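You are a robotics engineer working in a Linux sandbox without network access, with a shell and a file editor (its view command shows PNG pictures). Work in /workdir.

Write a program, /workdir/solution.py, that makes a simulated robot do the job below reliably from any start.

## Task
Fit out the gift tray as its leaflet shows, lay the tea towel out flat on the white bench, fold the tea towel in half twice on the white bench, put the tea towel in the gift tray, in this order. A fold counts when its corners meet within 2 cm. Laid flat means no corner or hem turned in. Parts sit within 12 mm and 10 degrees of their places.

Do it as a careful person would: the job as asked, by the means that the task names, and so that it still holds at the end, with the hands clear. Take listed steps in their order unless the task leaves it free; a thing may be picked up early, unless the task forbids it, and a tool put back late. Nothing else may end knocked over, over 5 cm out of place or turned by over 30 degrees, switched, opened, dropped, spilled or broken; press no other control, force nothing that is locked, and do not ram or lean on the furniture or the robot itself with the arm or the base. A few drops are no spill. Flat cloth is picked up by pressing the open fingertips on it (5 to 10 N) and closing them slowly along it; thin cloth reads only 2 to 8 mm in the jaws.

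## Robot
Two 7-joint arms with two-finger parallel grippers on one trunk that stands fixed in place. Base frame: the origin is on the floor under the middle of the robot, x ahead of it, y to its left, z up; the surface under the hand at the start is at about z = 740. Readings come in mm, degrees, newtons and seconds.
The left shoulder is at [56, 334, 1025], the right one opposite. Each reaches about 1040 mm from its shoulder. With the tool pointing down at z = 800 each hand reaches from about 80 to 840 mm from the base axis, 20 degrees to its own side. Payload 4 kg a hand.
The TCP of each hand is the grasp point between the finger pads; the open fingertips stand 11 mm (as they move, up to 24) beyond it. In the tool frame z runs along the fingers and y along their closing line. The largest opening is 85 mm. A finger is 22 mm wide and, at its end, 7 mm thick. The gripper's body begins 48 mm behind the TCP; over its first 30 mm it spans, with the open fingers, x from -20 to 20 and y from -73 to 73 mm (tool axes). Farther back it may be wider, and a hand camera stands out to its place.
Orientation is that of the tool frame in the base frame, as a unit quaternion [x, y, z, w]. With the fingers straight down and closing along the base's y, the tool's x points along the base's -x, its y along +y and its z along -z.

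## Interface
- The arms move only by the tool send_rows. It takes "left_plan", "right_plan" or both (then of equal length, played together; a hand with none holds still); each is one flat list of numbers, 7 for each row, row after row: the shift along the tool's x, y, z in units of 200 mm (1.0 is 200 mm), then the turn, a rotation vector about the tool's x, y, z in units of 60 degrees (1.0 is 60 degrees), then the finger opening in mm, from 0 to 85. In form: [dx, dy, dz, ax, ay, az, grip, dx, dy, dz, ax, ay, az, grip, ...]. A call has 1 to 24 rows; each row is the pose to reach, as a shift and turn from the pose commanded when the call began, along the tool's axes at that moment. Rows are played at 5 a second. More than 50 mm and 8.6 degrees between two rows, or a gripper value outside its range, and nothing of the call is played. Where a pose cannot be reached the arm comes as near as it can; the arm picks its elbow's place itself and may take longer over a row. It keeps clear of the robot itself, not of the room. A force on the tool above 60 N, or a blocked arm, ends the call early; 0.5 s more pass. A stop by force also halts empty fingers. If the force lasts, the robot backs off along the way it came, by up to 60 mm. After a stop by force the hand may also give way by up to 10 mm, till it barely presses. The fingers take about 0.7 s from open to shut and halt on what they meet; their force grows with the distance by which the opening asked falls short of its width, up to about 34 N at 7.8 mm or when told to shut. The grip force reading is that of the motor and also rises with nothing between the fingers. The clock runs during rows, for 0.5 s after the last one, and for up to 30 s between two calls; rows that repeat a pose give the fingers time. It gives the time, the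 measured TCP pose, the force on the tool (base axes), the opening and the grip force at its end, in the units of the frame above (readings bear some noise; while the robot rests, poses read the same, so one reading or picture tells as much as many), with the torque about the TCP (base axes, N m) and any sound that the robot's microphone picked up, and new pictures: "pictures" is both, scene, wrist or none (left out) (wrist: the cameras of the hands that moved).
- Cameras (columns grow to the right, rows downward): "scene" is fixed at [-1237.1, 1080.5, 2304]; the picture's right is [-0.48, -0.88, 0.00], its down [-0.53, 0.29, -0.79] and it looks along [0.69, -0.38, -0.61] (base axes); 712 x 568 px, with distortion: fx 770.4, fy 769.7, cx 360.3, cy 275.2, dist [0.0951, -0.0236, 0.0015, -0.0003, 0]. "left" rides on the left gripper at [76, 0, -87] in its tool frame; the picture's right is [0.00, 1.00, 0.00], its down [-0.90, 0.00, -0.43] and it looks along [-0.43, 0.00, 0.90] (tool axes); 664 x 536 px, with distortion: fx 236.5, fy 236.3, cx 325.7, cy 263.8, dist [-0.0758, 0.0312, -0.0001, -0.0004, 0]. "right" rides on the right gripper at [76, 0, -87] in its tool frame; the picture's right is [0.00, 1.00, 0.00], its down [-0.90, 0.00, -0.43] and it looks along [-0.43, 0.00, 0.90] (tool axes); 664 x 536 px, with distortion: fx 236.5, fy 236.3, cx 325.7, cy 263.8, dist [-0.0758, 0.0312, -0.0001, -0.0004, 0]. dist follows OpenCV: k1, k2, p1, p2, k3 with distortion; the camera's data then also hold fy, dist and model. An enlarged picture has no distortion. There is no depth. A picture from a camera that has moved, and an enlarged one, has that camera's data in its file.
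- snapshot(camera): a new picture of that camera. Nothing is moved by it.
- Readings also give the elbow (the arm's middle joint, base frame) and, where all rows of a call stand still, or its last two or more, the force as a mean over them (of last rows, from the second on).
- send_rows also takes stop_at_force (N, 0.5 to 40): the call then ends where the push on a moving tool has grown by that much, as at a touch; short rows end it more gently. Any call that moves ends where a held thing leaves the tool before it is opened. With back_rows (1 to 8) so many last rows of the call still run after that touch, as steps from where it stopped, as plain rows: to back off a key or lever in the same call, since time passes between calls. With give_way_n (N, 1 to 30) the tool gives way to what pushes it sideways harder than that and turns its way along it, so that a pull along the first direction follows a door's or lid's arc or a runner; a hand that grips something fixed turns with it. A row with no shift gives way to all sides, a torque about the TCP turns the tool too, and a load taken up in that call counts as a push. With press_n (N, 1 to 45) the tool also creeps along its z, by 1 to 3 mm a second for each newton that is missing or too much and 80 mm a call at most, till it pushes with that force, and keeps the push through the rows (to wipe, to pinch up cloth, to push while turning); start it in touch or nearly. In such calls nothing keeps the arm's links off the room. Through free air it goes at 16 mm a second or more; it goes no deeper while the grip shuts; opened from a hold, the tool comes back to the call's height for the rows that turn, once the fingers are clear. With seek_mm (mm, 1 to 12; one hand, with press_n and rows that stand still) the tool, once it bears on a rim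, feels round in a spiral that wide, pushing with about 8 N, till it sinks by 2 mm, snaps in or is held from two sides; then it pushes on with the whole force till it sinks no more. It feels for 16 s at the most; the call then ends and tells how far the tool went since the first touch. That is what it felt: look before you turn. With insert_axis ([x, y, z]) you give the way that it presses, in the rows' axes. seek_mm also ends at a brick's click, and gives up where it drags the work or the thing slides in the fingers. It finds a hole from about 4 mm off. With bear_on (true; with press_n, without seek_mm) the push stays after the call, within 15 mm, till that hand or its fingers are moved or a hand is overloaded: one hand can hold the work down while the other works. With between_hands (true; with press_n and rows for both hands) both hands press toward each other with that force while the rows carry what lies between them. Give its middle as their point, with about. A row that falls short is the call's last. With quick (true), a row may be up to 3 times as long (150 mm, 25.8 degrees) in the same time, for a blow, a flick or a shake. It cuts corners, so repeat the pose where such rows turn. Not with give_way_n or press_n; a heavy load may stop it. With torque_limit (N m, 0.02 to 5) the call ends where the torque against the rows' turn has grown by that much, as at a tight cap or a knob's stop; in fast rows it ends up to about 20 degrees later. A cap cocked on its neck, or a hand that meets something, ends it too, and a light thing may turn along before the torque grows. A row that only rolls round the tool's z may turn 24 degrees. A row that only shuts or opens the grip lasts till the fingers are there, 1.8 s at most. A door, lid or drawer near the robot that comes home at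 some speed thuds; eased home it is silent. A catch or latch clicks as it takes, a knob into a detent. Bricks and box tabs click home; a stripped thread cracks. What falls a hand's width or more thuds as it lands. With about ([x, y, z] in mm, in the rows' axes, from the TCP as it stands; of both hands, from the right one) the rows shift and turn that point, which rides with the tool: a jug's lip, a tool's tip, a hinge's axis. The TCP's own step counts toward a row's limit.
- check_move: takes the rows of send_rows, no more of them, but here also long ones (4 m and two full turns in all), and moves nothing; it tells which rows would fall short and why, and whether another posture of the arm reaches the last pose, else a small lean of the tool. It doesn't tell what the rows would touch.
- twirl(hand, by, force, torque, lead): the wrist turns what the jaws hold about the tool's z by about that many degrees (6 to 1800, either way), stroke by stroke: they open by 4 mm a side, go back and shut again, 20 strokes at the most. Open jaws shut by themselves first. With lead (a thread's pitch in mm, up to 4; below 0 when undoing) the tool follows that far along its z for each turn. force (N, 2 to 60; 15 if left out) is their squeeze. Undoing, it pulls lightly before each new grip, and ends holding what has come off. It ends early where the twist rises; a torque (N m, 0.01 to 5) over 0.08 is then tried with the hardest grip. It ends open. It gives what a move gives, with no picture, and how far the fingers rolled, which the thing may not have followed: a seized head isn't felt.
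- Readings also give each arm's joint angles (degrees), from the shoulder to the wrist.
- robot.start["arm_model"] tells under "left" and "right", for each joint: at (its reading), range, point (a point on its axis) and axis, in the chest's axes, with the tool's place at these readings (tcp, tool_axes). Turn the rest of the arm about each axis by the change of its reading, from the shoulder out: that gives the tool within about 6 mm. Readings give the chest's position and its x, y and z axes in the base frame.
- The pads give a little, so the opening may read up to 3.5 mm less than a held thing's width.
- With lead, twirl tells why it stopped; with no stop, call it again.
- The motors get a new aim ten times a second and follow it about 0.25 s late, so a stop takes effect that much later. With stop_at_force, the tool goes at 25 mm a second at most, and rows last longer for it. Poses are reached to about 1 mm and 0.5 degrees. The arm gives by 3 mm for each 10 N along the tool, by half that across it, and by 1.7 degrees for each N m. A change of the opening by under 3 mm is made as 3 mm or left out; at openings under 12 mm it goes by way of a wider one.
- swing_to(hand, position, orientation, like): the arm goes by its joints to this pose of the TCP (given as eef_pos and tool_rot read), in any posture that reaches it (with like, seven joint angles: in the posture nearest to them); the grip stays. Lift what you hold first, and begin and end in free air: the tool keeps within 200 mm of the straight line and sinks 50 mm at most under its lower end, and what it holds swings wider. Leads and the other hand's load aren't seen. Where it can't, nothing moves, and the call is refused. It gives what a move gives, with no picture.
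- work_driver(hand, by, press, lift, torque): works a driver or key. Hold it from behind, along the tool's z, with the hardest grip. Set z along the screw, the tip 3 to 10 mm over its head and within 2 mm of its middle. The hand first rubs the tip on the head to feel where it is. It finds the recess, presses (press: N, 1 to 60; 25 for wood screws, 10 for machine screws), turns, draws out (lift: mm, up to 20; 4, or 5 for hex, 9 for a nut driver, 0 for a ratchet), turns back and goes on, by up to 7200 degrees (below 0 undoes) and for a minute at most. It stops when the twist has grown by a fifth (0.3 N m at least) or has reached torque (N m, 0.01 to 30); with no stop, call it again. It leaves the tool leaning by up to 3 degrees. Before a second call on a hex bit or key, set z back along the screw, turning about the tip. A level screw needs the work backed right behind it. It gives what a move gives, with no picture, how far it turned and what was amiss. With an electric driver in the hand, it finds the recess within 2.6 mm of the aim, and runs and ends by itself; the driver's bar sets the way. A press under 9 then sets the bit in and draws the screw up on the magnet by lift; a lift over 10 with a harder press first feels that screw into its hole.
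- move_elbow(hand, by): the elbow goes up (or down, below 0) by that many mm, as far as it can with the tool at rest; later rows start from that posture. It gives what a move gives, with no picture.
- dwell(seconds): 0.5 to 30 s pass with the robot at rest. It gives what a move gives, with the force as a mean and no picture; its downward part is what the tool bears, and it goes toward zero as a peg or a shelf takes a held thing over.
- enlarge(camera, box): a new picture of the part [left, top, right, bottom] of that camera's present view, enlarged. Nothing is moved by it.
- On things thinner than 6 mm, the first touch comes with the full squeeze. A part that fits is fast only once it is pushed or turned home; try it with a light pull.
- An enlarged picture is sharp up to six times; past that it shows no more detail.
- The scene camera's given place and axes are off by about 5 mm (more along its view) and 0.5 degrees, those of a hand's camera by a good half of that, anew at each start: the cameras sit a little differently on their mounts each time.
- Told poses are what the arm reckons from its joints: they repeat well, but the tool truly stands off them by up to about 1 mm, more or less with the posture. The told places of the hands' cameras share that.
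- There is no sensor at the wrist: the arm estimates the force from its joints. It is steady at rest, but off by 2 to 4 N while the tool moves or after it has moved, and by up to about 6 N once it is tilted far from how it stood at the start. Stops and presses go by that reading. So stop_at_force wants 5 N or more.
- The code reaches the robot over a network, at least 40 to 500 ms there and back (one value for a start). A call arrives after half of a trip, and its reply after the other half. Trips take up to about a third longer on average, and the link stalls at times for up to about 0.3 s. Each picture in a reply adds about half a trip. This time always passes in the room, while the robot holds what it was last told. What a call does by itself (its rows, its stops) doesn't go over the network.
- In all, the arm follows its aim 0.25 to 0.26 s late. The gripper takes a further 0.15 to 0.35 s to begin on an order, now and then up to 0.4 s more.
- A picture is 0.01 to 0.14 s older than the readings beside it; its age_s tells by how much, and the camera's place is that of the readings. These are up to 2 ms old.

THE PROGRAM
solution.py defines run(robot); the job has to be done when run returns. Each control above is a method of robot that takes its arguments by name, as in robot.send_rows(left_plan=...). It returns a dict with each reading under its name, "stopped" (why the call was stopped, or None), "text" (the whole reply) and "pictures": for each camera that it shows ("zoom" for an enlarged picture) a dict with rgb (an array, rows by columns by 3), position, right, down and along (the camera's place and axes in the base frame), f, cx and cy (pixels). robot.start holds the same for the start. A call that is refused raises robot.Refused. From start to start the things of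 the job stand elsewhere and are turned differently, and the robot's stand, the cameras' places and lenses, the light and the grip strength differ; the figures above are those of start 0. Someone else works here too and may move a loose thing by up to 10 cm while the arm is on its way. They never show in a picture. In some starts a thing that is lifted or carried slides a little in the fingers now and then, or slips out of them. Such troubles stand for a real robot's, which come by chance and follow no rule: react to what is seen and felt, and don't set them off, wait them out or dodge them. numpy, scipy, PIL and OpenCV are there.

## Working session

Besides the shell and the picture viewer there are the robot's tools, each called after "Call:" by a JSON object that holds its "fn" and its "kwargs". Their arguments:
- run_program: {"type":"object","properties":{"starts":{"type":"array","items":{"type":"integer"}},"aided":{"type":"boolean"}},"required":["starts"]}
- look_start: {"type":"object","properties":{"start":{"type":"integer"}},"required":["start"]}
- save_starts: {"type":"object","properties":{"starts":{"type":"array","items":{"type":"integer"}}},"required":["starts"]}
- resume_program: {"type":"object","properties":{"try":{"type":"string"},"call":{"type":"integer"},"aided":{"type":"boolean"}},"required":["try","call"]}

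Start 0 reads:
t: 0.0
left_eef_pos: [449.8, 305.7, 1059.3]
left_tool_rot: [0.0, 1.0, 0.0, 0.0]
left_wrist_force: [0.0, 0.0, 0.0]
left_wrist_torque: [0.0, 0.0, 0.0]
left_grip_width: 85.3
left_grasp_force: 0.0
left_joint angles: [-46.4, 29.3, -78.4, 89.6, 28.8, 84.7, 146.7]
left_elbow: [191.1, 482.1, 1395.0]
right_eef_pos: [373.3, -47.3, 1086.6]
right_tool_rot: [0.0, 1.0, 0.0, 0.0]
right_wrist_force: [0.0, 0.0, 0.0]
right_wrist_torque: [0.0, 0.0, 0.0]
right_grip_width: 85.3
right_grasp_force: 0.0
right_joint angles: [34.0, 15.6, -10.8, 81.1, 2.9, 83.6, 135.3]
right_elbow: [156.0, -272.1, 1430.0]
chest position: [0.0, 0.1, 1024.8]
chest axes: [[1.0, 0.0, 0.0], [0.0, 1.0, 0.0], [0.0, 0.0, 1.0]]
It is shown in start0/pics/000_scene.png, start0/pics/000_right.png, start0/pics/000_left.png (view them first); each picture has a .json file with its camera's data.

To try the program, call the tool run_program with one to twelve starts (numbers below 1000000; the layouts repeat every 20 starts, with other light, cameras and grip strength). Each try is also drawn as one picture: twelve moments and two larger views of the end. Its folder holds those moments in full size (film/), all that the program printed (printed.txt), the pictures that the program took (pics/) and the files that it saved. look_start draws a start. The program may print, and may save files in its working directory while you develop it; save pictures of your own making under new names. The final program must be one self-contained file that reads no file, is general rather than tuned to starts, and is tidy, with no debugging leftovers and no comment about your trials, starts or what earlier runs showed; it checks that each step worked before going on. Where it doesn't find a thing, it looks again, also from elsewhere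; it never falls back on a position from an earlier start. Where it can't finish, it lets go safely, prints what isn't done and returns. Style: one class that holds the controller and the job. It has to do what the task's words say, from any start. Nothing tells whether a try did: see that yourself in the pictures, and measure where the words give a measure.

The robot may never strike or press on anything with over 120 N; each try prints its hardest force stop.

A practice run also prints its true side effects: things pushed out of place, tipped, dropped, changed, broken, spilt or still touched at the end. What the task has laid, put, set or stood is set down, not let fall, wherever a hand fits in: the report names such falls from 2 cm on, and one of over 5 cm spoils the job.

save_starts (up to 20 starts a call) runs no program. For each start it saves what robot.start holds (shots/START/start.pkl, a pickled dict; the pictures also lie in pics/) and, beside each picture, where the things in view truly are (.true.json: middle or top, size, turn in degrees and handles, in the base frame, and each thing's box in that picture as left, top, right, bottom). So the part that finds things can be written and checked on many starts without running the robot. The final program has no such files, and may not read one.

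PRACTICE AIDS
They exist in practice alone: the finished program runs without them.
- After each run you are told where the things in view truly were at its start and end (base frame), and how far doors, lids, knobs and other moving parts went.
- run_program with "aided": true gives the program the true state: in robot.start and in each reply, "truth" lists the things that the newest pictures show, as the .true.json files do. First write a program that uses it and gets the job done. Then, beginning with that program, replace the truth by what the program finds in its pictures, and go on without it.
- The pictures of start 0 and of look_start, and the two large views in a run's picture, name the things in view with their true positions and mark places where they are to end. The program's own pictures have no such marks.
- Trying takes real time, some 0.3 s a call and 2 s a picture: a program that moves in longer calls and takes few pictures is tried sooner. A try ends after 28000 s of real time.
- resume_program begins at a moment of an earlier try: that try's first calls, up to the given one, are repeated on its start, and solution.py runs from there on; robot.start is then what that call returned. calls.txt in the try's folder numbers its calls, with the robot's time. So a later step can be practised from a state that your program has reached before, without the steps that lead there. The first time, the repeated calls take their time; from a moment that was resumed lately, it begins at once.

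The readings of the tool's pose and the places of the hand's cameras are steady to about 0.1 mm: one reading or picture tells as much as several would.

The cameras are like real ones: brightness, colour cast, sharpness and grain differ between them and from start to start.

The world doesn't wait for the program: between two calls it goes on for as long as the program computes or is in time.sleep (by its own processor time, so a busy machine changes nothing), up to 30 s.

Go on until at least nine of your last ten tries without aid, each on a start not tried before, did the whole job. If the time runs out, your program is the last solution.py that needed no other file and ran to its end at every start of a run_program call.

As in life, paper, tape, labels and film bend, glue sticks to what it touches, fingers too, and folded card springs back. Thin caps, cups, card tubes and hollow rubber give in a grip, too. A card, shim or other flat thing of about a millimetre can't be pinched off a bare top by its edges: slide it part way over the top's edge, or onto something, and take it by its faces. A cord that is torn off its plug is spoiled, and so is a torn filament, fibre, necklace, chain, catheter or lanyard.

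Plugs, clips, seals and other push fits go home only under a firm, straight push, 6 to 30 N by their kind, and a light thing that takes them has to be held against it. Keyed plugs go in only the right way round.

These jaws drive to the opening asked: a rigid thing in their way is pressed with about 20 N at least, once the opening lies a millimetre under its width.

```bash
cd /workdir; ls -laR . | head -50; cat start0/pics/*.json; nproc; free -g; python3 -c "import cv2, scipy, numpy; print(cv2.__version__, scipy.__version__, numpy.__version__)"; pip list 2>/dev/null
```

```text
.:
total 16
drwxr-xr-x  4 agent agent 4096 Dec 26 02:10 .
drwxr-xr-x 22 root  root  4096 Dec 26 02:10 ..
drwxr-xr-x  2 agent agent 4096 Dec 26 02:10 pics
drwxr-xr-x  3 agent agent 4096 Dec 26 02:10 start0

./pics:
total 8
drwxr-xr-x 2 agent agent 4096 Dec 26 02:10 .
drwxr-xr-x 4 agent agent 4096 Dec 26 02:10 ..

./start0:
total 12
drwxr-xr-x 3 agent agent 4096 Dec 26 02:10 .
drwxr-xr-x 4 agent agent 4096 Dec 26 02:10 ..
drwxr-xr-x 2 agent agent 4096 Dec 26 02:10 pics

./start0/pics:
total 1340
drwxr-xr-x 2 agent agent   4096 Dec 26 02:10 .
drwxr-xr-x 3 agent agent   4096 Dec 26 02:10 ..
-rw-r--r-- 1 agent agent    273 Jan  1  1970 000_left.json
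-rw-r--r-- 1 agent agent 403702 Jan  1  1970 000_left.png
-rw-r--r-- 1 agent agent    273 Jan  1  1970 000_right.json
-rw-r--r-- 1 agent agent 393914 Jan  1  1970 000_right.png
-rw-r--r-- 1 agent agent    278 Jan  1  1970 000_scene.json
-rw-r--r-- 1 agent agent 546520 Jan  1  1970 000_scene.png
{"position": [373.5, 305.2, 1145.7], "right": [0.0002, 1.0, 0.0016], "down": [0.9029, -0.0009, 0.4299], "along": [0.4299, 0.0014, -0.9029], "f": 236.5, "cx": 325.7, "cy": 263.8, "fy": 236.3, "dist": [-0.0758, 0.0312, -0.0001, -0.0004, 0], "model": "radial", "age_s": 0.031}{"position": [297.0, -47.2, 1173.5], "right": [0.0012, 1.0, 0.0014], "down": [0.9028, -0.0017, 0.4301], "along": [0.4301, 0.0008, -0.9028], "f": 236.5, "cx": 325.7, "cy": 263.8, "fy": 236.3, "dist": [-0.0758, 0.0312, -0.0001, -0.0004, 0], "model": "radial", "age_s": 0.027}{"position": [-1237.1, 1080.5, 2304.0], "right": [-0.4832, -0.8755, 0.0], "down": [-0.5331, 0.2943, -0.7932], "along": [0.6944, -0.3833, -0.609], "f": 770.4, "cx": 360.3, "cy": 275.2, "fy": 769.7, "dist": [0.0951, -0.0236, 0.0015, -0.0003, 0], "model": "radial", "age_s": 0.043}2
               total        used        free      shared  buff/cache   available
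Mem:               3           0           3           0           0           3
Swap:              0           0           0
4.12.0 1.16.1 2.3.5
```

View /workdir/start0/pics/000_scene.png

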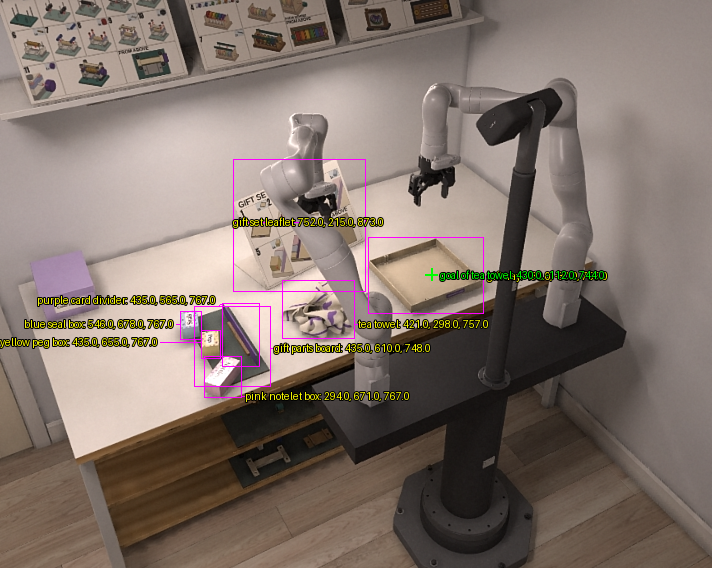

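View /workdir/start0/pics/000_right.png

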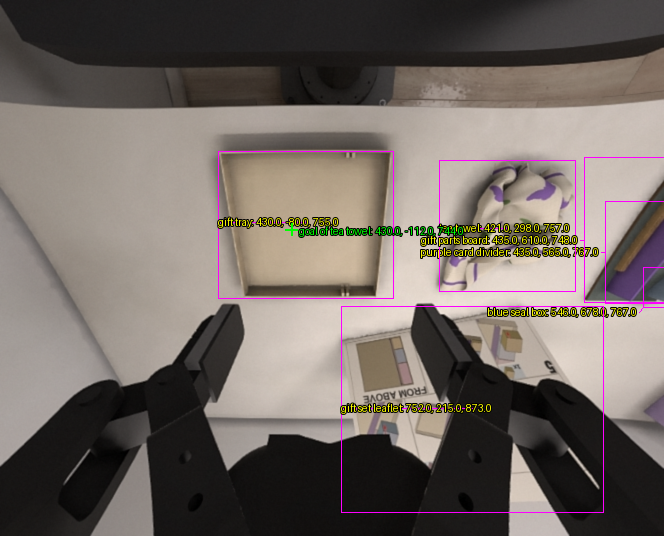

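View /workdir/start0/pics/000_left.png

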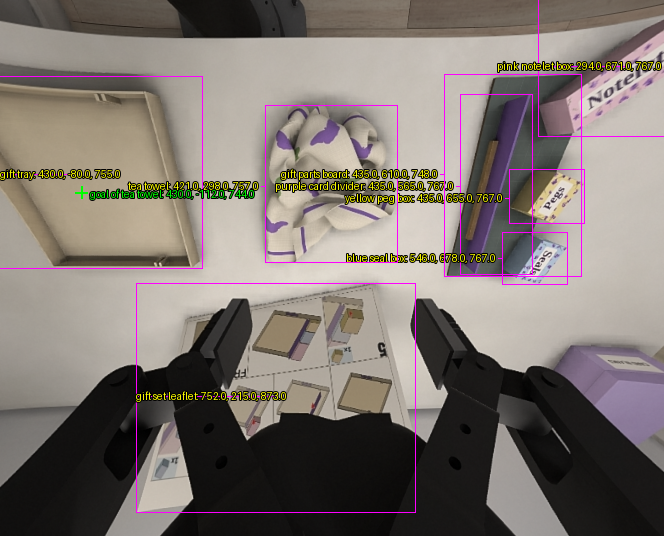

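Call:
{"fn": "save_starts", "kwargs": {"starts": [0,1,2,3,4,5,6,7,8,9,10,11,12,13,14,15,16,17,18,19]}}

```text
shots/0: start.pkl, pics/000_scene.true.json, pics/000_right.true.json, pics/000_left.true.json
shots/1: start.pkl, pics/000_scene.true.json, pics/000_right.true.json, pics/000_left.true.json
shots/2: start.pkl, pics/000_scene.true.json, pics/000_right.true.json, pics/000_left.true.json
shots/3: start.pkl, pics/000_scene.true.json, pics/000_right.true.json, pics/000_left.true.json
shots/4: start.pkl, pics/000_scene.true.json, pics/000_right.true.json, pics/000_left.true.json
shots/5: start.pkl, pics/000_scene.true.json, pics/000_right.true.json, pics/000_left.true.json
shots/6: start.pkl, pics/000_scene.true.json, pics/000_right.true.json, pics/000_left.true.json
shots/7: start.pkl, pics/000_scene.true.json, pics/000_right.true.json, pics/000_left.true.json
shots/8: start.pkl, pics/000_scene.true.json, pics/000_right.true.json, pics/000_left.true.json
shots/9: start.pkl, pics/000_scene.true.json, pics/000_right.true.json, pics/000_left.true.json
shots/10: start.pkl, pics/000_scene.true.json, pics/000_right.true.json, pics/000_left.true.json
shots/11: start.pkl, pics/000_scene.true.json, pics/000_right.true.json, pics/000_left.true.json
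shots/12: start.pkl, pics/000_scene.true.json, pics/000_right.true.json, pics/000_left.true.json
shots/13: start.pkl, pics/000_scene.true.json, pics/000_right.true.json, pics/000_left.true.json
shots/14: start.pkl, pics/000_scene.true.json, pics/000_right.true.json, pics/000_left.true.json
shots/15: start.pkl, pics/000_scene.true.json, pics/000_right.true.json, pics/000_left.true.json
shots/16: start.pkl, pics/000_scene.true.json, pics/000_right.true.json, pics/000_left.true.json
shots/17: start.pkl, pics/000_scene.true.json, pics/000_right.true.json, pics/000_left.true.json
shots/18: start.pkl, pics/000_scene.true.json, pics/000_right.true.json, pics/000_left.true.json
shots/19: start.pkl, pics/000_scene.true.json, pics/000_right.true.json, pics/000_left.true.json
```

```bash
cd /workdir; ls shots/0 shots/0/pics; cat shots/0/pics/000_scene.true.json; echo; python3 -c "
import pickle
d=pickle.load(open('shots/0/start.pkl','rb'))
for k,v in d.items():
    if k=='pictures':
        for c,p in v.items(): print(c,{a:(b if a!='rgb' else b.shape) for a,b in p.items()})
    else: print(k,':',v)
"
```

```text
shots/0:
pics
start.pkl

shots/0/pics:
000_left.json
000_left.png
000_left.true.json
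000_right.json
000_right.png
000_right.true.json
000_scene.json
000_scene.png
000_scene.true.json
{"time_s": 0.0, "things": [{"name": "purple card divider", "centre": [435.0, 565.0, 767.0], "size": [3.0, 263.0, 42.0], "yaw": -90.0, "tilt": 0, "foot_top_z": [746.0, 788.0], "box": [222, 303, 259, 366]}, {"name": "pink notelet box", "centre": [294.0, 671.0, 767.0], "size": [50.0, 110.0, 42.0], "yaw": 38.0, "tilt": 0, "foot_top_z": [746.0, 788.0], "box": [204, 356, 241, 397]}, {"name": "blue seal box", "centre": [546.0, 678.0, 767.0], "size": [50.0, 75.0, 42.0], "yaw": -105.0, "tilt": 0, "foot_top_z": [746.0, 788.0], "box": [180, 311, 201, 339]}, {"name": "yellow peg box", "centre": [435.0, 655.0, 767.0], "size": [50.0, 65.0, 42.0], "yaw": 71.0, "tilt": 0, "foot_top_z": [746.0, 788.0], "box": [201, 330, 220, 358]}, {"name": "tea towel", "centre": [421.0, 298.0, 757.0], "corners": [[311.0, 245.0, 741.0], [557.0, 193.0, 749.0], [468.0, 415.0, 747.0], [368.0, 391.0, 753.0]], "top_z": 796.0, "own_corners": [[379.0, 374.0, 741.0], [311.0, 245.0, 741.0], [547.0, 250.0, 741.0], [455.0, 422.0, 741.0]], "lies_open": 0.27, "box": [282, 280, 354, 338]}, {"name": "white bench", "top": [630.0, 230.0, 740.0], "size": [1690.0, 790.0], "yaw": -90.0}, {"name": "gift tray", "top": [430.0, -112.0, 744.0], "size": [200.0, 264.0], "yaw": -90.0}, {"name": "gift tray", "centre": [430.0, -80.0, 755.0], "size": [270.0, 270.0, 30.0], "yaw": -90.0, "tilt": 0, "foot_top_z": [740.0, 770.0], "box": [368, 237, 483, 313]}, {"name": "gift set leaflet", "centre": [752.0, 215.0, 873.0], "size": [420.0, 193.0, 265.0], "yaw": -77.0, "tilt": 0, "foot_top_z": [740.0, 1005.0], "box": [233, 159, 365, 291]}, {"name": "gift parts board", "centre": [435.0, 610.0, 748.0], "size": [140.0, 320.0, 16.0], "yaw": -90.0, "tilt":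 0, "foot_top_z": [740.0, 756.0], "box": [194, 306, 270, 386]}]}
stopped : None
text : t: 0.0
left_eef_pos: [449.8, 305.7, 1059.3]
left_tool_rot: [0.0, 1.0, 0.0, 0.0]
left_wrist_force: [0.0, 0.0, 0.0]
left_wrist_torque: [0.0, 0.0, 0.0]
left_grip_width: 85.3
left_grasp_force: 0.0
left_joint angles: [-46.4, 29.3, -78.4, 89.6, 28.8, 84.7, 146.7]
left_elbow: [191.1, 482.1, 1395.0]
right_eef_pos: [373.3, -47.3, 1086.6]
right_tool_rot: [0.0, 1.0, 0.0, 0.0]
right_wrist_force: [0.0, 0.0, 0.0]
right_wrist_torque: [0.0, 0.0, 0.0]
right_grip_width: 85.3
right_grasp_force: 0.0
right_joint angles: [34.0, 15.6, -10.8, 81.1, 2.9, 83.6, 135.3]
right_elbow: [156.0, -272.1, 1430.0]
chest position: [0.0, 0.1, 1024.8]
chest axes: [[1.0, 0.0, 0.0], [0.0, 1.0, 0.0], [0.0, 0.0, 1.0]]
t : 0.0
left_eef_pos : [449.8, 305.7, 1059.3]
left_tool_rot : [0.0, 1.0, 0.0, 0.0]
left_wrist_force : [0.0, 0.0, 0.0]
left_wrist_torque : [0.0, 0.0, 0.0]
left_grip_width : 85.3
left_grasp_force : 0.0
left_joint angles : [-46.4, 29.3, -78.4, 89.6, 28.8, 84.7, 146.7]
left_elbow : [191.1, 482.1, 1395.0]
right_eef_pos : [373.3, -47.3, 1086.6]
right_tool_rot : [0.0, 1.0, 0.0, 0.0]
right_wrist_force : [0.0, 0.0, 0.0]
right_wrist_torque : [0.0, 0.0, 0.0]
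right_grip_width : 85.3
right_grasp_force : 0.0
right_joint angles : [34.0, 15.6, -10.8, 81.1, 2.9, 83.6, 135.3]
right_elbow : [156.0, -272.1, 1430.0]
chest position : [0.0, 0.1, 1024.8]
chest axes : [[1.0, 0.0, 0.0], [0.0, 1.0, 0.0], [0.0, 0.0, 1.0]]
scene {'position': array([-1237.1,  1080.5,  2304. ]), 'right': array([-0.4832, -0.8755,  0.    ]), 'down': array([-0.5331,  0.2943, -0.7932]), 'along': array([ 0.6944, -0.3833, -0.609 ]), 'f': 770.4, 'cx': 360.3, 'cy': 275.2, 'fy': 769.7, 'dist': array([ 0.0951, -0.0236,  0.0015, -0.0003,  0.    ]), 'model': 'radial', 'age_s': 0.043, 'rgb': (568, 712, 3)}
right {'position': array([ 297. ,  -47.2, 1173.5]), 'right': array([0.0012, 1.    , 0.0014]), 'down': array([ 0.9028, -0.0017,  0.4301]), 'along': array([ 4.301e-01,  8.000e-04, -9.028e-01]), 'f': 236.5, 'cx': 325.7, 'cy': 263.8, 'fy': 236.3, 'dist': array([-0.0758,  0.0312, -0.0001, -0.0004,  0.    ]), 'model': 'radial', 'age_s': 0.027, 'rgb': (536, 664, 3)}
left {'position': array([ 373.5,  305.2, 1145.7]), 'right': array([2.0e-04, 1.0e+00, 1.6e-03]), 'down': array([ 9.029e-01, -9.000e-04,  4.299e-01]), 'along': array([ 0.4299,  0.0014, -0.9029]), 'f': 236.5, 'cx': 325.7, 'cy': 263.8, 'fy': 236.3, 'dist': array([-0.0758,  0.0312, -0.0001, -0.0004,  0.    ]), 'model': 'radial', 'age_s': 0.031, 'rgb': (536, 664, 3)}
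arm_model : {'left': {'at': [-46.38, 29.28, -78.35, 89.59, 28.79, 84.68, 146.74], 'range': [[-175.0, 175.0], [-126.0, 126.0], [-175.0, 175.0], [2.0, 145.0], [-175.0, 175.0], [-117.0, 117.0], [-175.0, 175.0]], 'point': [[60.0, 330.0, -128.4], [56.1, 333.7, 0.0], [122.5, 412.6, 183.5], [190.6, 482.2, 370.1], [361.4, 363.7, 353.8], [449.5, 305.7, 344.1], [449.5, 305.6, 176.6]], 'axis': [[0.0, 0.0, -1.0], [-0.7239, 0.6899, 0.0], [0.3374, 0.354, 0.8723], [0.4432, 0.7577, -0.479], [0.8329, -0.5457, -0.0925], [0.5481, 0.8364, 0.0006], [0.0005, 0.0004, -1.0]], 'slides': [False, False, False, False, False, False, False], 'tcp': [449.6, 305.7, 34.6], 'tool_axes': [[-1.0, -0.0005, -0.0005], [-0.0005, 1.0, 0.0004], [0.0005, 0.0004, -1.0]]}, 'right': {'at': [33.97, 15.57, -10.81, 81.06, 2.92, 83.61, 135.27], 'range': [[-175.0, 175.0], [-126.0, 126.0], [-175.0, 175.0], [2.0, 145.0], [-175.0, 175.0], [-117.0, 117.0], [-175.0, 175.0]], 'point': [[60.0, -330.0, -128.4], [63.0, -334.5, 0.0], [113.4, -308.2, 202.7], [155.8, -272.1, 405.6], [298.6, -121.8, 382.9], [373.2, -47.6, 371.1], [373.2, -47.4, 203.7]], 'axis': [[0.0, 0.0, 1.0], [-0.5588, 0.8293, 0.0], [-0.2226, -0.15, -0.9633], [-0.6986, 0.7137, 0.0503], [-0.7063, -0.6992, 0.1108], [-0.7035, 0.7107, -0.0002], [-0.0005, -0.0002, 1.0]], 'slides': [False, False, False, False, False, False, False], 'tcp': [373.3, -47.4, 61.6], 'tool_axes': [[-1.0, 0.0003, -0.0005], [0.0003, 1.0, 0.0002], [0.0005, 0.0002, -1.0]]}}
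```

```bash
cd /workdir; mkdir -p v; python3 -c "
import cv2,numpy as np,pickle
for j in range(4):
  ims=[]
  for i in range(j*6,min(20,j*6+6)):
    d=pickle.load(open(f'shots/{i}/start.pkl','rb'))
    im=np.array(d['pictures']['scene']['rgb'])[:,:,::-1].copy()
    im=cv2.resize(im,(712,568))
    cv2.putText(im,str(i),(10,30),0,1,(0,0,255),2)
    ims.append(im)
  while len(ims)<6: ims.append(ims[0]*0)
  cv2.imwrite(f'v/sc{j}.png',np.vstack([np.hstack(ims[:3]),np.hstack(ims[3:])]))
"
```

```text
(no output)
```

View /workdir/v/sc0.png

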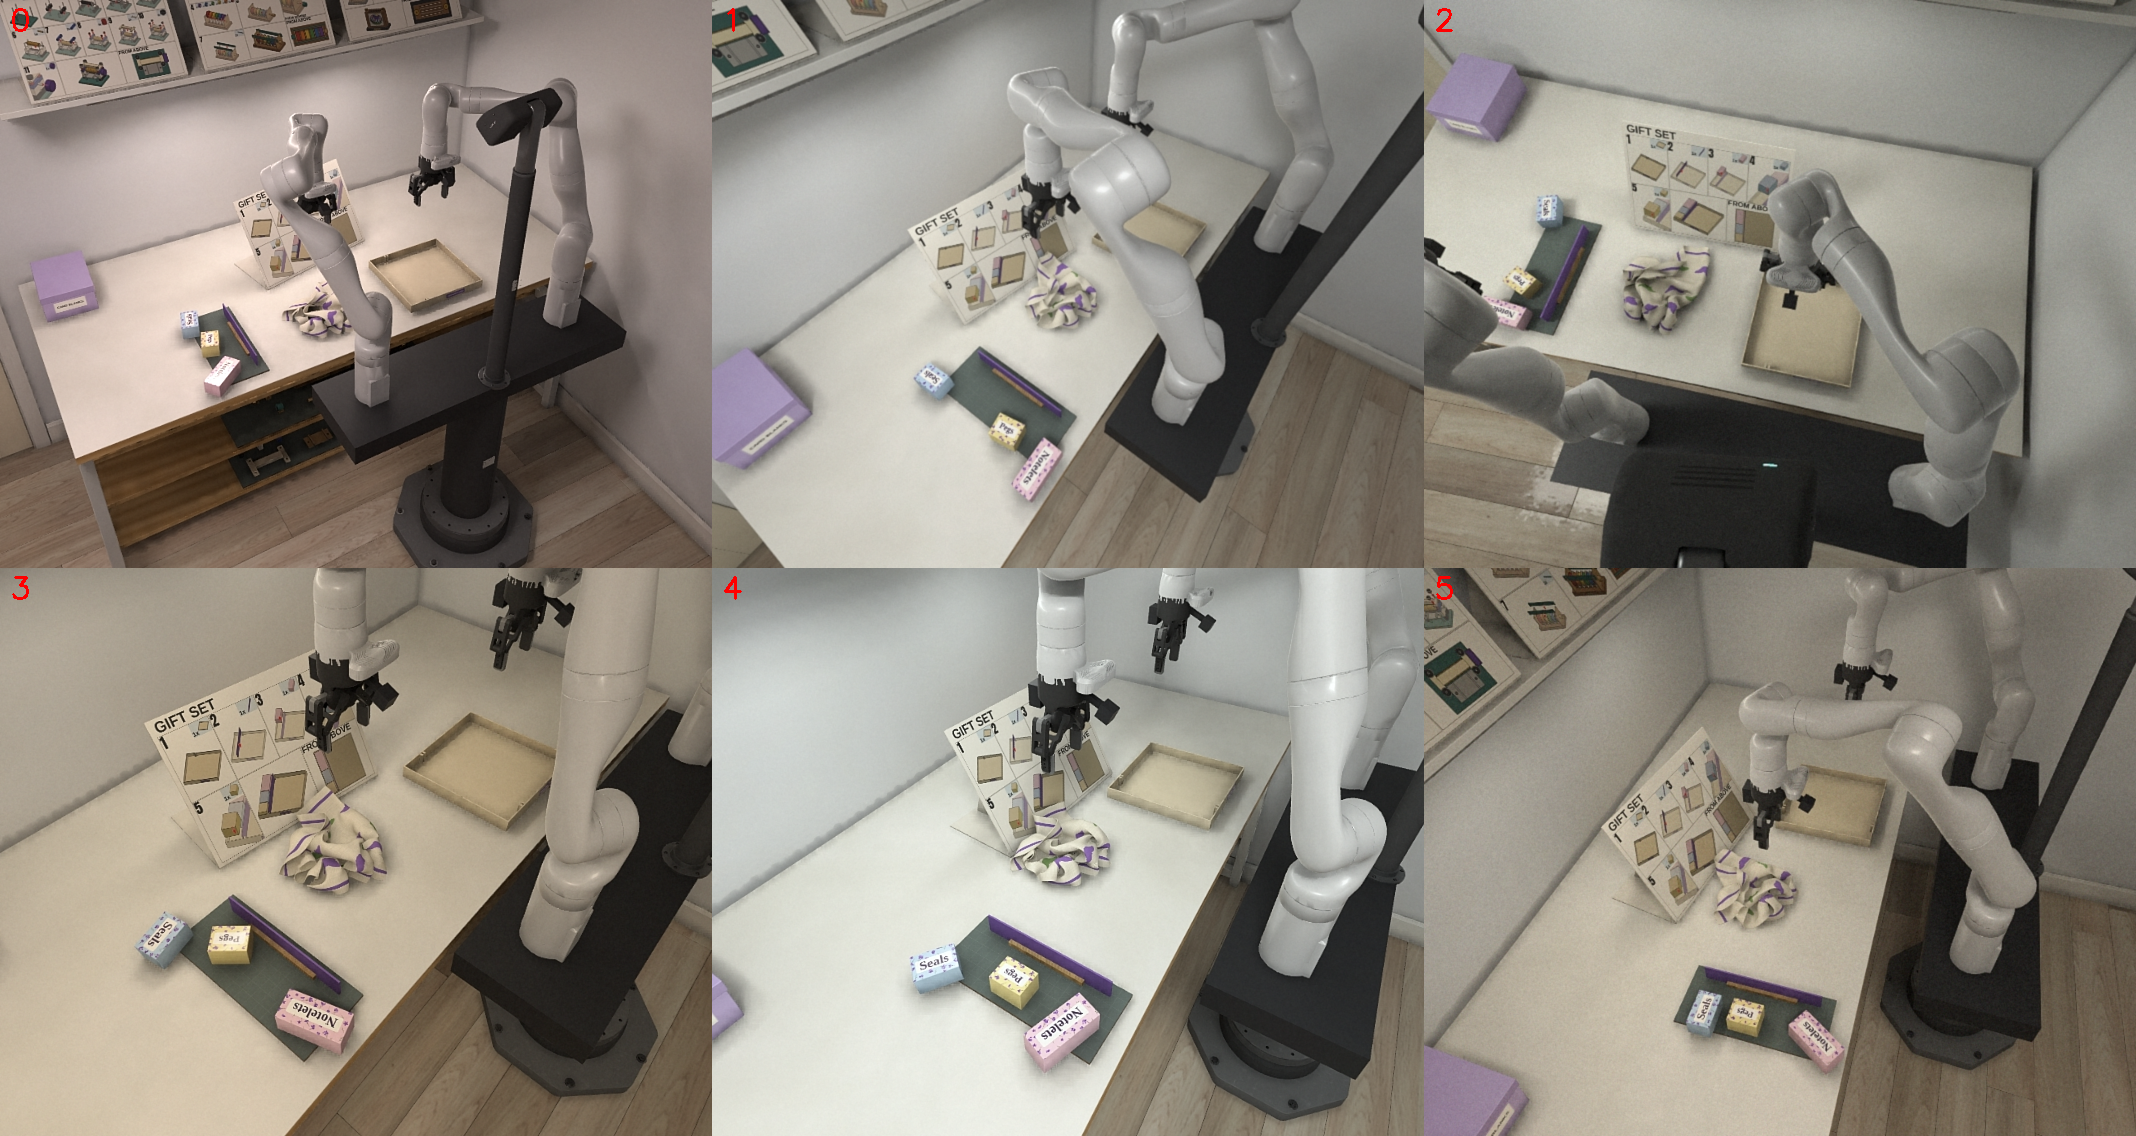

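```bash
cd /workdir; python3 -c "
import json,pickle
for i in range(20):
    T={}
    for c in ['scene','left','right']:
        for t in json.load(open(f'shots/{i}/pics/000_{c}.true.json'))['things']:
            T[t['name']+('T' if 'top' in t else '')]=t
    d=pickle.load(open(f'shots/{i}/start.pkl','rb'))
    print('==',i,d['left_eef_pos'],d['right_eef_pos'],d['pictures']['scene']['position'],d['chest position'])
    print('; '.join(f\"{k}:{[int(x) for x in t.get('centre',t.get('top'))]} {[int(x) for x in t.get('size',[])]} {t.get('yaw',t.get('lies_open'))}\" for k,t in T.items()))
"
```

```text
== 0 [449.8, 305.7, 1059.3] [373.3, -47.3, 1086.6] [-1237.1  1080.5  2304. ] [0.0, 0.1, 1024.8]
purple card divider:[435, 565, 767] [3, 263, 42] -90.0; pink notelet box:[294, 671, 767] [50, 110, 42] 38.0; blue seal box:[546, 678, 767] [50, 75, 42] -105.0; yellow peg box:[435, 655, 767] [50, 65, 42] 71.0; tea towel:[421, 298, 757] [] 0.27; white benchT:[630, 230, 740] [1690, 790] -90.0; gift trayT:[430, -112, 744] [200, 264] -90.0; gift tray:[430, -80, 755] [270, 270, 30] -90.0; gift set leaflet:[752, 215, 873] [420, 193, 265] -77.0; gift parts board:[435, 610, 748] [140, 320, 16] -90.0
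== 1 [480.8, 252.9, 1050.1] [527.6, -127.9, 1000.8] [  24.6  786.4 1741.6] [-0.1, 0.1, 1024.9]
purple card divider:[385, 515, 767] [3, 263, 42] -90.0; pink notelet box:[223, 636, 766] [50, 110, 42] 0.0; blue seal box:[555, 630, 766] [50, 75, 42] -89.0; yellow peg box:[328, 617, 767] [50, 65, 42] 101.0; tea towel:[463, 239, 758] [] 0.26; white benchT:[580, 180, 740] [1690, 790] -90.0; gift trayT:[380, -162, 744] [200, 264] -90.0; gift set leaflet:[674, 243, 873] [420, 193, 265] -102.0; gift tray:[380, -130, 755] [270, 270, 30] -90.0; gift parts board:[385, 560, 748] [140, 320, 16] -90.0
== 2 [221.9, 640.2, 1061.5] [376.4, -1.3, 1064.0] [  11.1  -43.1 2016.9] [-0.2, -0.1, 1024.8]
purple card divider:[387, 601, 767] [3, 263, 42] -92.0; pink notelet box:[252, 705, 767] [50, 110, 42] -6.0; blue seal box:[545, 705, 767] [50, 75, 42] 108.0; yellow peg box:[338, 694, 767] [50, 65, 42] -23.0; tea towel:[399, 358, 757] [] 0.27; white benchT:[580, 280, 740] [1690, 790] -90.0; gift trayT:[380, -62, 744] [200, 264] -90.0; gift tray:[380, -30, 755] [270, 270, 30] -90.0; gift parts board:[389, 646, 748] [140, 320, 16] -92.0
== 3 [451.9, 413.2, 1045.8] [376.0, 18.1, 1032.9] [ -67.7  968.  1624.7] [0.0, 0.0, 1024.8]
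purple card divider:[390, 653, 767] [3, 263, 42] -90.0; pink notelet box:[252, 717, 767] [50, 110, 42] -72.0; blue seal box:[549, 777, 766] [50, 75, 42] 9.0; yellow peg box:[455, 711, 767] [50, 65, 42] -50.0; tea towel:[476, 426, 760] [] 0.27; white benchT:[580, 330, 740] [1690, 790] -90.0; gift trayT:[380, -12, 744] [200, 264] -90.0; gift tray:[380, 20, 755] [270, 270, 30] -90.0; gift set leaflet:[683, 383, 873] [420, 193, 265] -98.0; gift parts board:[390, 698, 748] [140, 320, 16] -90.0
== 4 [501.0, 377.8, 1049.9] [523.0, -144.1, 1029.1] [ 101.6 1036.8 1512. ] [0.0, -0.1, 1024.7]
purple card divider:[420, 568, 767] [3, 263, 42] -93.0; pink notelet box:[321, 677, 767] [50, 110, 42] -20.0; blue seal box:[567, 687, 766] [50, 75, 42] 140.0; yellow peg box:[436, 644, 767] [50, 65, 42] -93.0; tea towel:[547, 297, 761] [] 0.26; white benchT:[630, 230, 740] [1690, 790] -90.0; gift trayT:[430, -112, 744] [200, 264] -90.0; gift tray:[430, -80, 755] [270, 270, 30] -90.0; gift set leaflet:[716, 154, 873] [420, 193, 265] -95.0; gift parts board:[422, 613, 748] [140, 320, 16] -93.0
== 5 [542.1, 314.7, 996.4] [450.4, -93.8, 1056.4] [ 248.5 1185.1 1895.6] [0.1, -0.0, 1024.7]
purple card divider:[485, 558, 767] [3, 263, 42] -89.0; pink notelet box:[344, 643, 767] [50, 110, 42] -121.0; blue seal box:[580, 651, 767] [50, 75, 42] -179.0; yellow peg box:[496, 635, 767] [50, 65, 42] -89.0; tea towel:[596, 299, 759] [] 0.26; white benchT:[680, 230, 740] [1690, 790] -90.0; gift trayT:[480, -112, 744] [200, 264] -90.0; gift tray:[480, -80, 755] [270, 270, 30] -90.0; gift set leaflet:[805, 221, 873] [420, 193, 265] -99.0; gift parts board:[485, 603, 748] [140, 320, 16] -89.0
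== 6 [454.2, 299.4, 1077.9] [453.3, -76.5, 1056.5] [-291.5  517.6 1708.8] [-0.0, 0.1, 1024.6]
purple card divider:[385, 515, 767] [3, 263, 42] -90.0; pink notelet box:[256, 636, 766] [50, 110, 42] 66.0; blue seal box:[500, 592, 767] [50, 75, 42] -90.0; yellow peg box:[397, 592, 767] [50, 65, 42] -90.0; tea towel:[479, 261, 760] [] 0.24; white benchT:[580, 180, 740] [1690, 790] -90.0; gift trayT:[380, -162, 744] [200, 264] -90.0; gift tray:[380, -130, 755] [270, 270, 30] -90.0; gift set leaflet:[681, 163, 873] [420, 193, 265] -74.0; gift parts board:[385, 560, 748] [140, 320, 16] -90.0
== 7 [520.1, 350.3, 989.6] [531.9, -111.3, 1015.2] [-847.5 1600.2 2276.7] [-0.0, -0.0, 1024.8]
purple card divider:[385, 515, 767] [3, 263, 42] -90.0; pink notelet box:[257, 634, 767] [50, 110, 42] 38.0; blue seal box:[543, 641, 766] [50, 75, 42] 116.0; yellow peg box:[397, 592, 767] [50, 65, 42] -90.0; tea towel:[511, 217, 761] [] 0.22; gift trayT:[380, -162, 744] [200, 264] -90.0; gift tray:[380, -130, 755] [270, 270, 30] -90.0; gift set leaflet:[665, 109, 873] [420, 193, 265] -90.0; gift parts board:[385, 560, 748] [140, 320, 16] -90.0
== 8 [563.0, 350.3, 981.2] [533.5, -106.8, 1026.3] [  61.7 -136.8 2019.7] [0.1, 0.1, 1024.8]
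purple card divider:[433, 514, 767] [3, 263, 42] -84.0; pink notelet box:[326, 581, 767] [50, 110, 42] -84.0; blue seal box:[523, 626, 767] [50, 75, 42] 170.0; yellow peg box:[437, 592, 767] [50, 65, 42] -84.0; tea towel:[479, 272, 762] [] 0.29; white benchT:[630, 180, 740] [1690, 790] -90.0; gift trayT:[430, -162, 744] [200, 264] -90.0; gift set leaflet:[681, 237, 873] [420, 193, 265] -87.0; gift tray:[430, -130, 755] [270, 270, 30] -90.0; gift parts board:[428, 559, 748] [140, 320, 16] -84.0
== 9 [449.9, 428.2, 1089.7] [375.7, -21.2, 1079.7] [-276.8 1778.5 1656.8] [0.1, -0.0, 1024.8]
purple card divider:[387, 651, 767] [3, 263, 42] -92.0; pink notelet box:[267, 740, 767] [50, 110, 42] 8.0; blue seal box:[505, 750, 767] [50, 75, 42] -120.0; yellow peg box:[366, 705, 767] [50, 65, 42] -166.0; tea towel:[412, 384, 754] [] 0.31; white benchT:[580, 330, 740] [1690, 790] -90.0; gift trayT:[380, -12, 744] [200, 264] -90.0; gift tray:[380, 20, 755] [270, 270, 30] -90.0; gift set leaflet:[658, 377, 873] [420, 193, 265] -98.0; gift parts board:[388, 696, 748] [140, 320, 16] -92.0
== 10 [285.6, 748.5, 1043.7] [535.4, -91.8, 1010.2] [-716.8 1144.2 2084.4] [0.0, -0.2, 1024.7]
purple card divider:[410, 594, 767] [3, 263, 42] -82.0; pink notelet box:[257, 692, 767] [50, 110, 42] -99.0; blue seal box:[546, 733, 767] [50, 75, 42] 144.0; yellow peg box:[441, 702, 767] [50, 65, 42] 73.0; tea towel:[506, 337, 764] [] 0.23; white benchT:[580, 280, 740] [1690, 790] -90.0; gift trayT:[380, -62, 744] [200, 264] -90.0; gift tray:[380, -30, 755] [270, 270, 30] -90.0; gift parts board:[403, 638, 748] [140, 320, 16] -82.0; gift set leaflet:[669, 287, 873] [420, 193, 265] -78.0
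== 11 [500.6, 343.2, 1086.6] [530.2, -118.3, 1014.4] [ -99.9  773.1 1635.3] [-0.1, -0.0, 1024.7]
purple card divider:[498, 581, 767] [3, 263, 42] -87.0; pink notelet box:[386, 673, 767] [50, 110, 42] -22.0; blue seal box:[637, 655, 767] [50, 75, 42] -112.0; yellow peg box:[510, 682, 767] [50, 65, 42] 85.0; tea towel:[563, 305, 755] [] 0.3; white benchT:[680, 230, 740] [1690, 790] -90.0; gift trayT:[480, -112, 744] [200, 264] -90.0; gift tray:[480, -80, 755] [270, 270, 30] -90.0; gift set leaflet:[805, 112, 873] [420, 193, 265] -87.0; gift parts board:[496, 626, 748] [140, 320, 16] -87.0
== 12 [490.7, 233.7, 1029.5] [431.9, -158.4, 1069.5] [ -95.7 -429.7 1866.9] [0.0, -0.1, 1024.7]
purple card divider:[423, 514, 767] [3, 263, 42] -91.0; pink notelet box:[304, 635, 767] [50, 110, 42] -45.0; blue seal box:[513, 581, 767] [50, 75, 42] -169.0; yellow peg box:[414, 640, 766] [50, 65, 42] 117.0; tea towel:[542, 261, 760] [] 0.27; white benchT:[630, 180, 740] [1690, 790] -90.0; gift trayT:[430, -162, 744] [200, 264] -90.0; gift set leaflet:[712, 171, 873] [420, 193, 265] -98.0; gift tray:[430, -130, 755] [270, 270, 30] -90.0; gift parts board:[424, 559, 748] [140, 320, 16] -91.0
== 13 [483.1, 248.4, 998.7] [523.0, -145.8, 993.7] [-976.  1697.4 1851.1] [-0.0, -0.2, 1024.7]
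purple card divider:[431, 511, 767] [3, 263, 42] -95.0; pink notelet box:[330, 603, 767] [50, 110, 42] 56.0; blue seal box:[547, 563, 767] [50, 75, 42] -74.0; yellow peg box:[449, 586, 767] [50, 65, 42] -95.0; tea towel:[495, 286, 757] [] 0.3; white benchT:[630, 180, 740] [1690, 790] -90.0; gift trayT:[430, -162, 744] [200, 264] -90.0; gift tray:[430, -130, 755] [270, 270, 30] -90.0; gift set leaflet:[750, 177, 873] [420, 193, 265] -82.0; gift parts board:[435, 555, 748] [140, 320, 16] -95.0
== 14 [454.5, 297.9, 1064.7] [449.1, -94.4, 1083.3] [-643.9 1698.8 2309.1] [-0.1, 0.1, 1024.9]
purple card divider:[395, 527, 767] [3, 263, 42] -89.0; pink notelet box:[271, 624, 767] [50, 110, 42] -123.0; blue seal box:[509, 607, 767] [50, 75, 42] -89.0; yellow peg box:[419, 606, 767] [50, 65, 42] -112.0; tea towel:[472, 266, 755] [] 0.3; white benchT:[580, 180, 740] [1690, 790] -90.0; gift trayT:[380, -162, 744] [200, 264] -90.0; gift tray:[380, -130, 755] [270, 270, 30] -90.0; gift set leaflet:[685, 143, 873] [420, 193, 265] -95.0; gift parts board:[394, 572, 748] [140, 320, 16] -89.0
== 15 [272.8, 755.5, 991.9] [374.1, -35.0, 1028.2] [-240.8 1507.4 2106.3] [0.0, 0.1, 1025.0]
purple card divider:[506, 668, 767] [3, 263, 42] -90.0; pink notelet box:[375, 786, 767] [50, 110, 42] 163.0; blue seal box:[608, 724, 767] [50, 75, 42] -176.0; yellow peg box:[518, 745, 767] [50, 65, 42] -90.0; tea towel:[489, 368, 759] [] 0.26; gift trayT:[480, -12, 744] [200, 264] -90.0; gift tray:[480, 20, 755] [270, 270, 30] -90.0; gift parts board:[506, 713, 748] [140, 320, 16] -90.0
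== 16 [507.3, 525.9, 1009.6] [538.1, -77.9, 985.9] [-497.3 1118.2 2239.9] [0.0, 0.0, 1024.9]
purple card divider:[435, 615, 767] [3, 263, 42] -90.0; pink notelet box:[276, 703, 767] [50, 110, 42] 21.0; blue seal box:[567, 671, 767] [50, 75, 42] -117.0; yellow peg box:[453, 716, 767] [50, 65, 42] 135.0; tea towel:[518, 319, 766] [] 0.23; gift trayT:[430, -62, 744] [200, 264] -90.0; gift tray:[430, -30, 755] [270, 270, 30] -90.0; gift set leaflet:[660, 361, 873] [420, 193, 265] -91.0; gift parts board:[435, 660, 748] [140, 320, 16] -90.0
== 17 [490.4, 322.8, 1056.0] [514.4, -173.9, 1032.5] [-175.2 -432.9 1799. ] [0.1, 0.0, 1024.9]
purple card divider:[453, 518, 767] [3, 263, 42] -89.0; pink notelet box:[305, 628, 767] [50, 110, 42] 0.0; blue seal box:[602, 574, 767] [50, 75, 42] -113.0; yellow peg box:[472, 568, 767] [50, 65, 42] 9.0; tea towel:[457, 187, 758] [] 0.27; white benchT:[630, 180, 740] [1690, 790] -90.0; gift trayT:[430, -162, 744] [200, 264] -90.0; gift tray:[430, -130, 755] [270, 270, 30] -90.0; gift set leaflet:[746, 218, 873] [420, 193, 265] -104.0; gift parts board:[452, 563, 748] [140, 320, 16] -89.0
== 18 [453.3, 300.9, 1048.7] [535.8, -91.3, 1023.0] [ -58.5  604.1 1827.4] [-0.0, 0.1, 1024.8]
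purple card divider:[420, 527, 767] [3, 263, 42] -82.0; pink notelet box:[310, 588, 767] [50, 110, 42] -82.0; blue seal box:[545, 638, 767] [50, 75, 42] -62.0; yellow peg box:[427, 628, 767] [50, 65, 42] -170.0; tea towel:[391, 265, 758] [] 0.27; white benchT:[580, 180, 740] [1690, 790] -90.0; gift trayT:[380, -162, 744] [200, 264] -90.0; gift set leaflet:[662, 79, 873] [420, 193, 265] -91.0; gift tray:[380, -130, 755] [270, 270, 30] -90.0; gift parts board:[414, 571, 748] [140, 320, 16] -82.0
== 19 [449.1, 437.4, 1042.3] [374.7, -32.6, 1047.3] [-105.9  916.9 1611.8] [0.0, 0.3, 1024.9]
purple card divider:[397, 614, 767] [3, 263, 42] -94.0; pink notelet box:[293, 722, 767] [50, 110, 42] -170.0; blue seal box:[536, 697, 767] [50, 75, 42] 68.0; yellow peg box:[415, 690, 767] [50, 65, 42] -94.0; tea towel:[412, 359, 759] [] 0.27; white benchT:[580, 280, 740] [1690, 790] -90.0; gift trayT:[380, -62, 744] [200, 264] -90.0; gift tray:[380, -30, 755] [270, 270, 30] -90.0; gift set leaflet:[677, 318, 873] [420, 193, 265] -89.0; gift parts board:[401, 659, 748] [140, 320, 16] -94.0
```

```bash
cd /workdir; cat > solution.py <<'EOF'
import numpy as np, cv2, pickle
def run(robot):
    print([m for m in dir(robot) if not m.startswith('_')])
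    print(robot.start.get('truth'))
    r=robot.enlarge(camera='scene',box=[140,90,390,300])
    print(r['text'])
    print({k:v for k,v in r['pictures']['zoom'].items() if k!='rgb'}, r['pictures']['zoom']['rgb'].shape)
    r=robot.enlarge(camera='scene',box=[390,130,570,270])
    r=robot.enlarge(camera='scene',box=[120,310,380,510])
    r=robot.enlarge(camera='left',box=[240,60,440,260])
    print({k:v for k,v in r['pictures']['zoom'].items() if k!='rgb'}, r['pictures']['zoom']['rgb'].shape)
    r=robot.enlarge(camera='right',box=[200,100,440,320])
    r=robot.check_move(left_plan=[0,0,1.0,0,0,0,85, 0,0,5.0,0,0,0,85])
    print(r)
    r=robot.send_rows(left_plan=[0,0,0.1,0,0,0,85],pictures='none')
    print(r)
EOF
```

```text
(no output)
```

Call:
{"fn": "run_program", "kwargs": {"starts": [3], "aided": true}}

```text
start 3: the program ran to its end; ended at 2 s after 7 calls; force stops 0; side effects: none; picture: runs/002_start3/film.png
truly, at the start (base frame, mm): purple card divider middle [390.0, 653.0, 767.0], turned -90.0 degrees; pink notelet box middle [252.0, 717.0, 767.0], turned -72.0 degrees; blue seal box middle [549.0, 777.0, 766.0], turned 9.0 degrees; yellow peg box middle [455.0, 711.0, 767.0], turned -50.0 degrees; tea towel middle [476.0, 426.0, 760.0], its own corners [[461.0, 511.0, 741.0], [356.0, 417.0, 741.0], [591.0, 390.0, 754.0], [513.0, 546.0, 756.0]], 27% lying open; white bench top [580.0, 330.0, 740.0], turned -90.0 degrees; gift tray top [380.0, -12.0, 744.0], turned -90.0 degrees; gift tray middle [380.0, 20.0, 755.0], turned -90.0 degrees; gift set leaflet middle [683.0, 383.0, 873.0], turned -98.0 degrees; gift parts board middle [390.0, 698.0, 748.0], turned -90.0 degrees
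truly, at the end (base frame, mm): purple card divider middle [390.0, 653.0, 767.0], turned -90.0 degrees; pink notelet box middle [252.0, 717.0, 767.0], turned -72.0 degrees; blue seal box middle [549.0, 777.0, 766.0], turned 9.0 degrees; yellow peg box middle [455.0, 711.0, 767.0], turned -50.0 degrees; tea towel middle [476.0, 426.0, 760.0], its own corners [[461.0, 511.0, 741.0], [356.0, 417.0, 741.0], [591.0, 390.0, 754.0], [513.0, 546.0, 756.0]], 27% lying open; white bench top [580.0, 330.0, 740.0], turned -90.0 degrees; gift tray top [380.0, -12.0, 744.0], turned -90.0 degrees; gift tray middle [380.0, 20.0, 755.0], turned -90.0 degrees; gift set leaflet middle [683.0, 383.0, 873.0], turned -98.0 degrees; gift parts board middle [390.0, 698.0, 748.0], turned -90.0 degrees
a turn about the tool's z of: [350.0, -70.0]\nchest position: [0.0, 0.0, 1024.8]\nchest axes: [[1.0, 0.0, 0.0], [0.0, 1.0, 0.0], [0.0, 0.0, 1.0]]", 't': 1.9, 'left_eef_pos': [451.9, 413.4, 1026.0], 'left_tool_rot': [0.0, 1.0, 0.0, 0.0], 'left_wrist_force': [0.5, 2.0, -0.9], 'left_wrist_torque': [-0.27, -0.07, 0.1], 'left_grip_width': 85.3, 'left_grasp_force': 0.1, 'left_joint angles': [28.9, 18.6, 55.6, 95.4, -15.9, 74.4, -150.4], 'left_elbow': [186.0, 269.9, 1422.1], 'right_eef_pos': [376.0, 18.1, 1032.9], 'right_tool_rot': [0.0, 1.0, 0.0, 0.0], 'right_wrist_force': [-0.1, 0.0, -0.1], 'right_wrist_torque': [0.01, -0.02, 0.0], 'right_grip_width': 85.3, 'right_grasp_force': 0.1, 'right_joint angles': [48.3, 22.8, 1.1, 80.1, -0.4, 77.0, 132.7], 'right_elbow': [173.2, -211.0, 1413.0], "left joints allow a turn about the tool's z of": [350.0, -70.0], 'chest position': [0.0, 0.0, 1024.8], 'chest axes': [[1.0, 0.0, 0.0], [0.0, 1.0, 0.0], [0.0, 0.0, 1.0]], 'truth': [{'name': 'purple card divider', 'centre':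 [390.0, 653.0, 767.0], 'size': [3.0, 263.0, 42.0], 'yaw': -90.0, 'tilt': 0, 'foot_top_z': [746.0, 788.0]}, {'name': 'pink notelet box', 'centre': [252.0, 717.0, 767.0], 'size': [50.0, 110.0, 42.0], 'yaw': -72.0, 'tilt': 0, 'foot_top_z': [746.0, 788.0]}, {'name': 'blue seal box', 'centre': [549.0, 777.0, 766.0], 'size': [50.0, 75.0, 42.0], 'yaw': 9.0, 'tilt': 8, 'foot_top_z': [740.0, 792.0]}, {'name': 'yellow peg box', 'centre': [455.0, 711.0, 767.0], 'size': [50.0, 65.0, 42.0], 'yaw': -50.0, 'tilt': 0, 'foot_top_z': [746.0, 788.0]}, {'name': 'tea towel', 'centre': [476.0, 426.0, 760.0], 'corners': [[356.0, 417.0, 741.0], [482.0, 323.0, 749.0], [596.0, 336.0, 776.0], [513.0, 546.0, 756.0]], 'top_z': 807.0, 'own_corners': [[461.0, 511.0, 741.0], [356.0, 417.0, 741.0], [591.0, 390.0, 754.0], [513.0, 546.0, 756.0]], 'lies_open': 0.27}, {'name': 'white bench', 'top': [580.0, 330.0, 740.0], 'size': [1690.0, 790.0], 'yaw': -90.0}, {'name': 'gift tray', 'top': [380.0, -12.0, 744.0], 'size': [200.0, 264.0], 'yaw': -90.0}, {'name': 'gift tray', 'centre': [380.0, 20.0, 755.0], 'size': [270.0, 270.0, 30.0], 'yaw': -90.0, 'tilt': 0, 'foot_top_z': [740.0, 770.0]}, {'name': 'gift set leaflet', 'centre': [683.0, 383.0, 873.0], 'size': [420.0, 193.0, 265.0], 'yaw': -98.0, 'tilt': 0, 'foot_top_z': [740.0, 1005.0]}, {'name': 'gift parts board', 'centre': [390.0, 698.0, 748.0], 'size': [140.0, 320.0, 16.0], 'yaw': -90.0, 'tilt': 0, 'foot_top_z': [740.0, 756.0]}], 'pictures': {}}
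```

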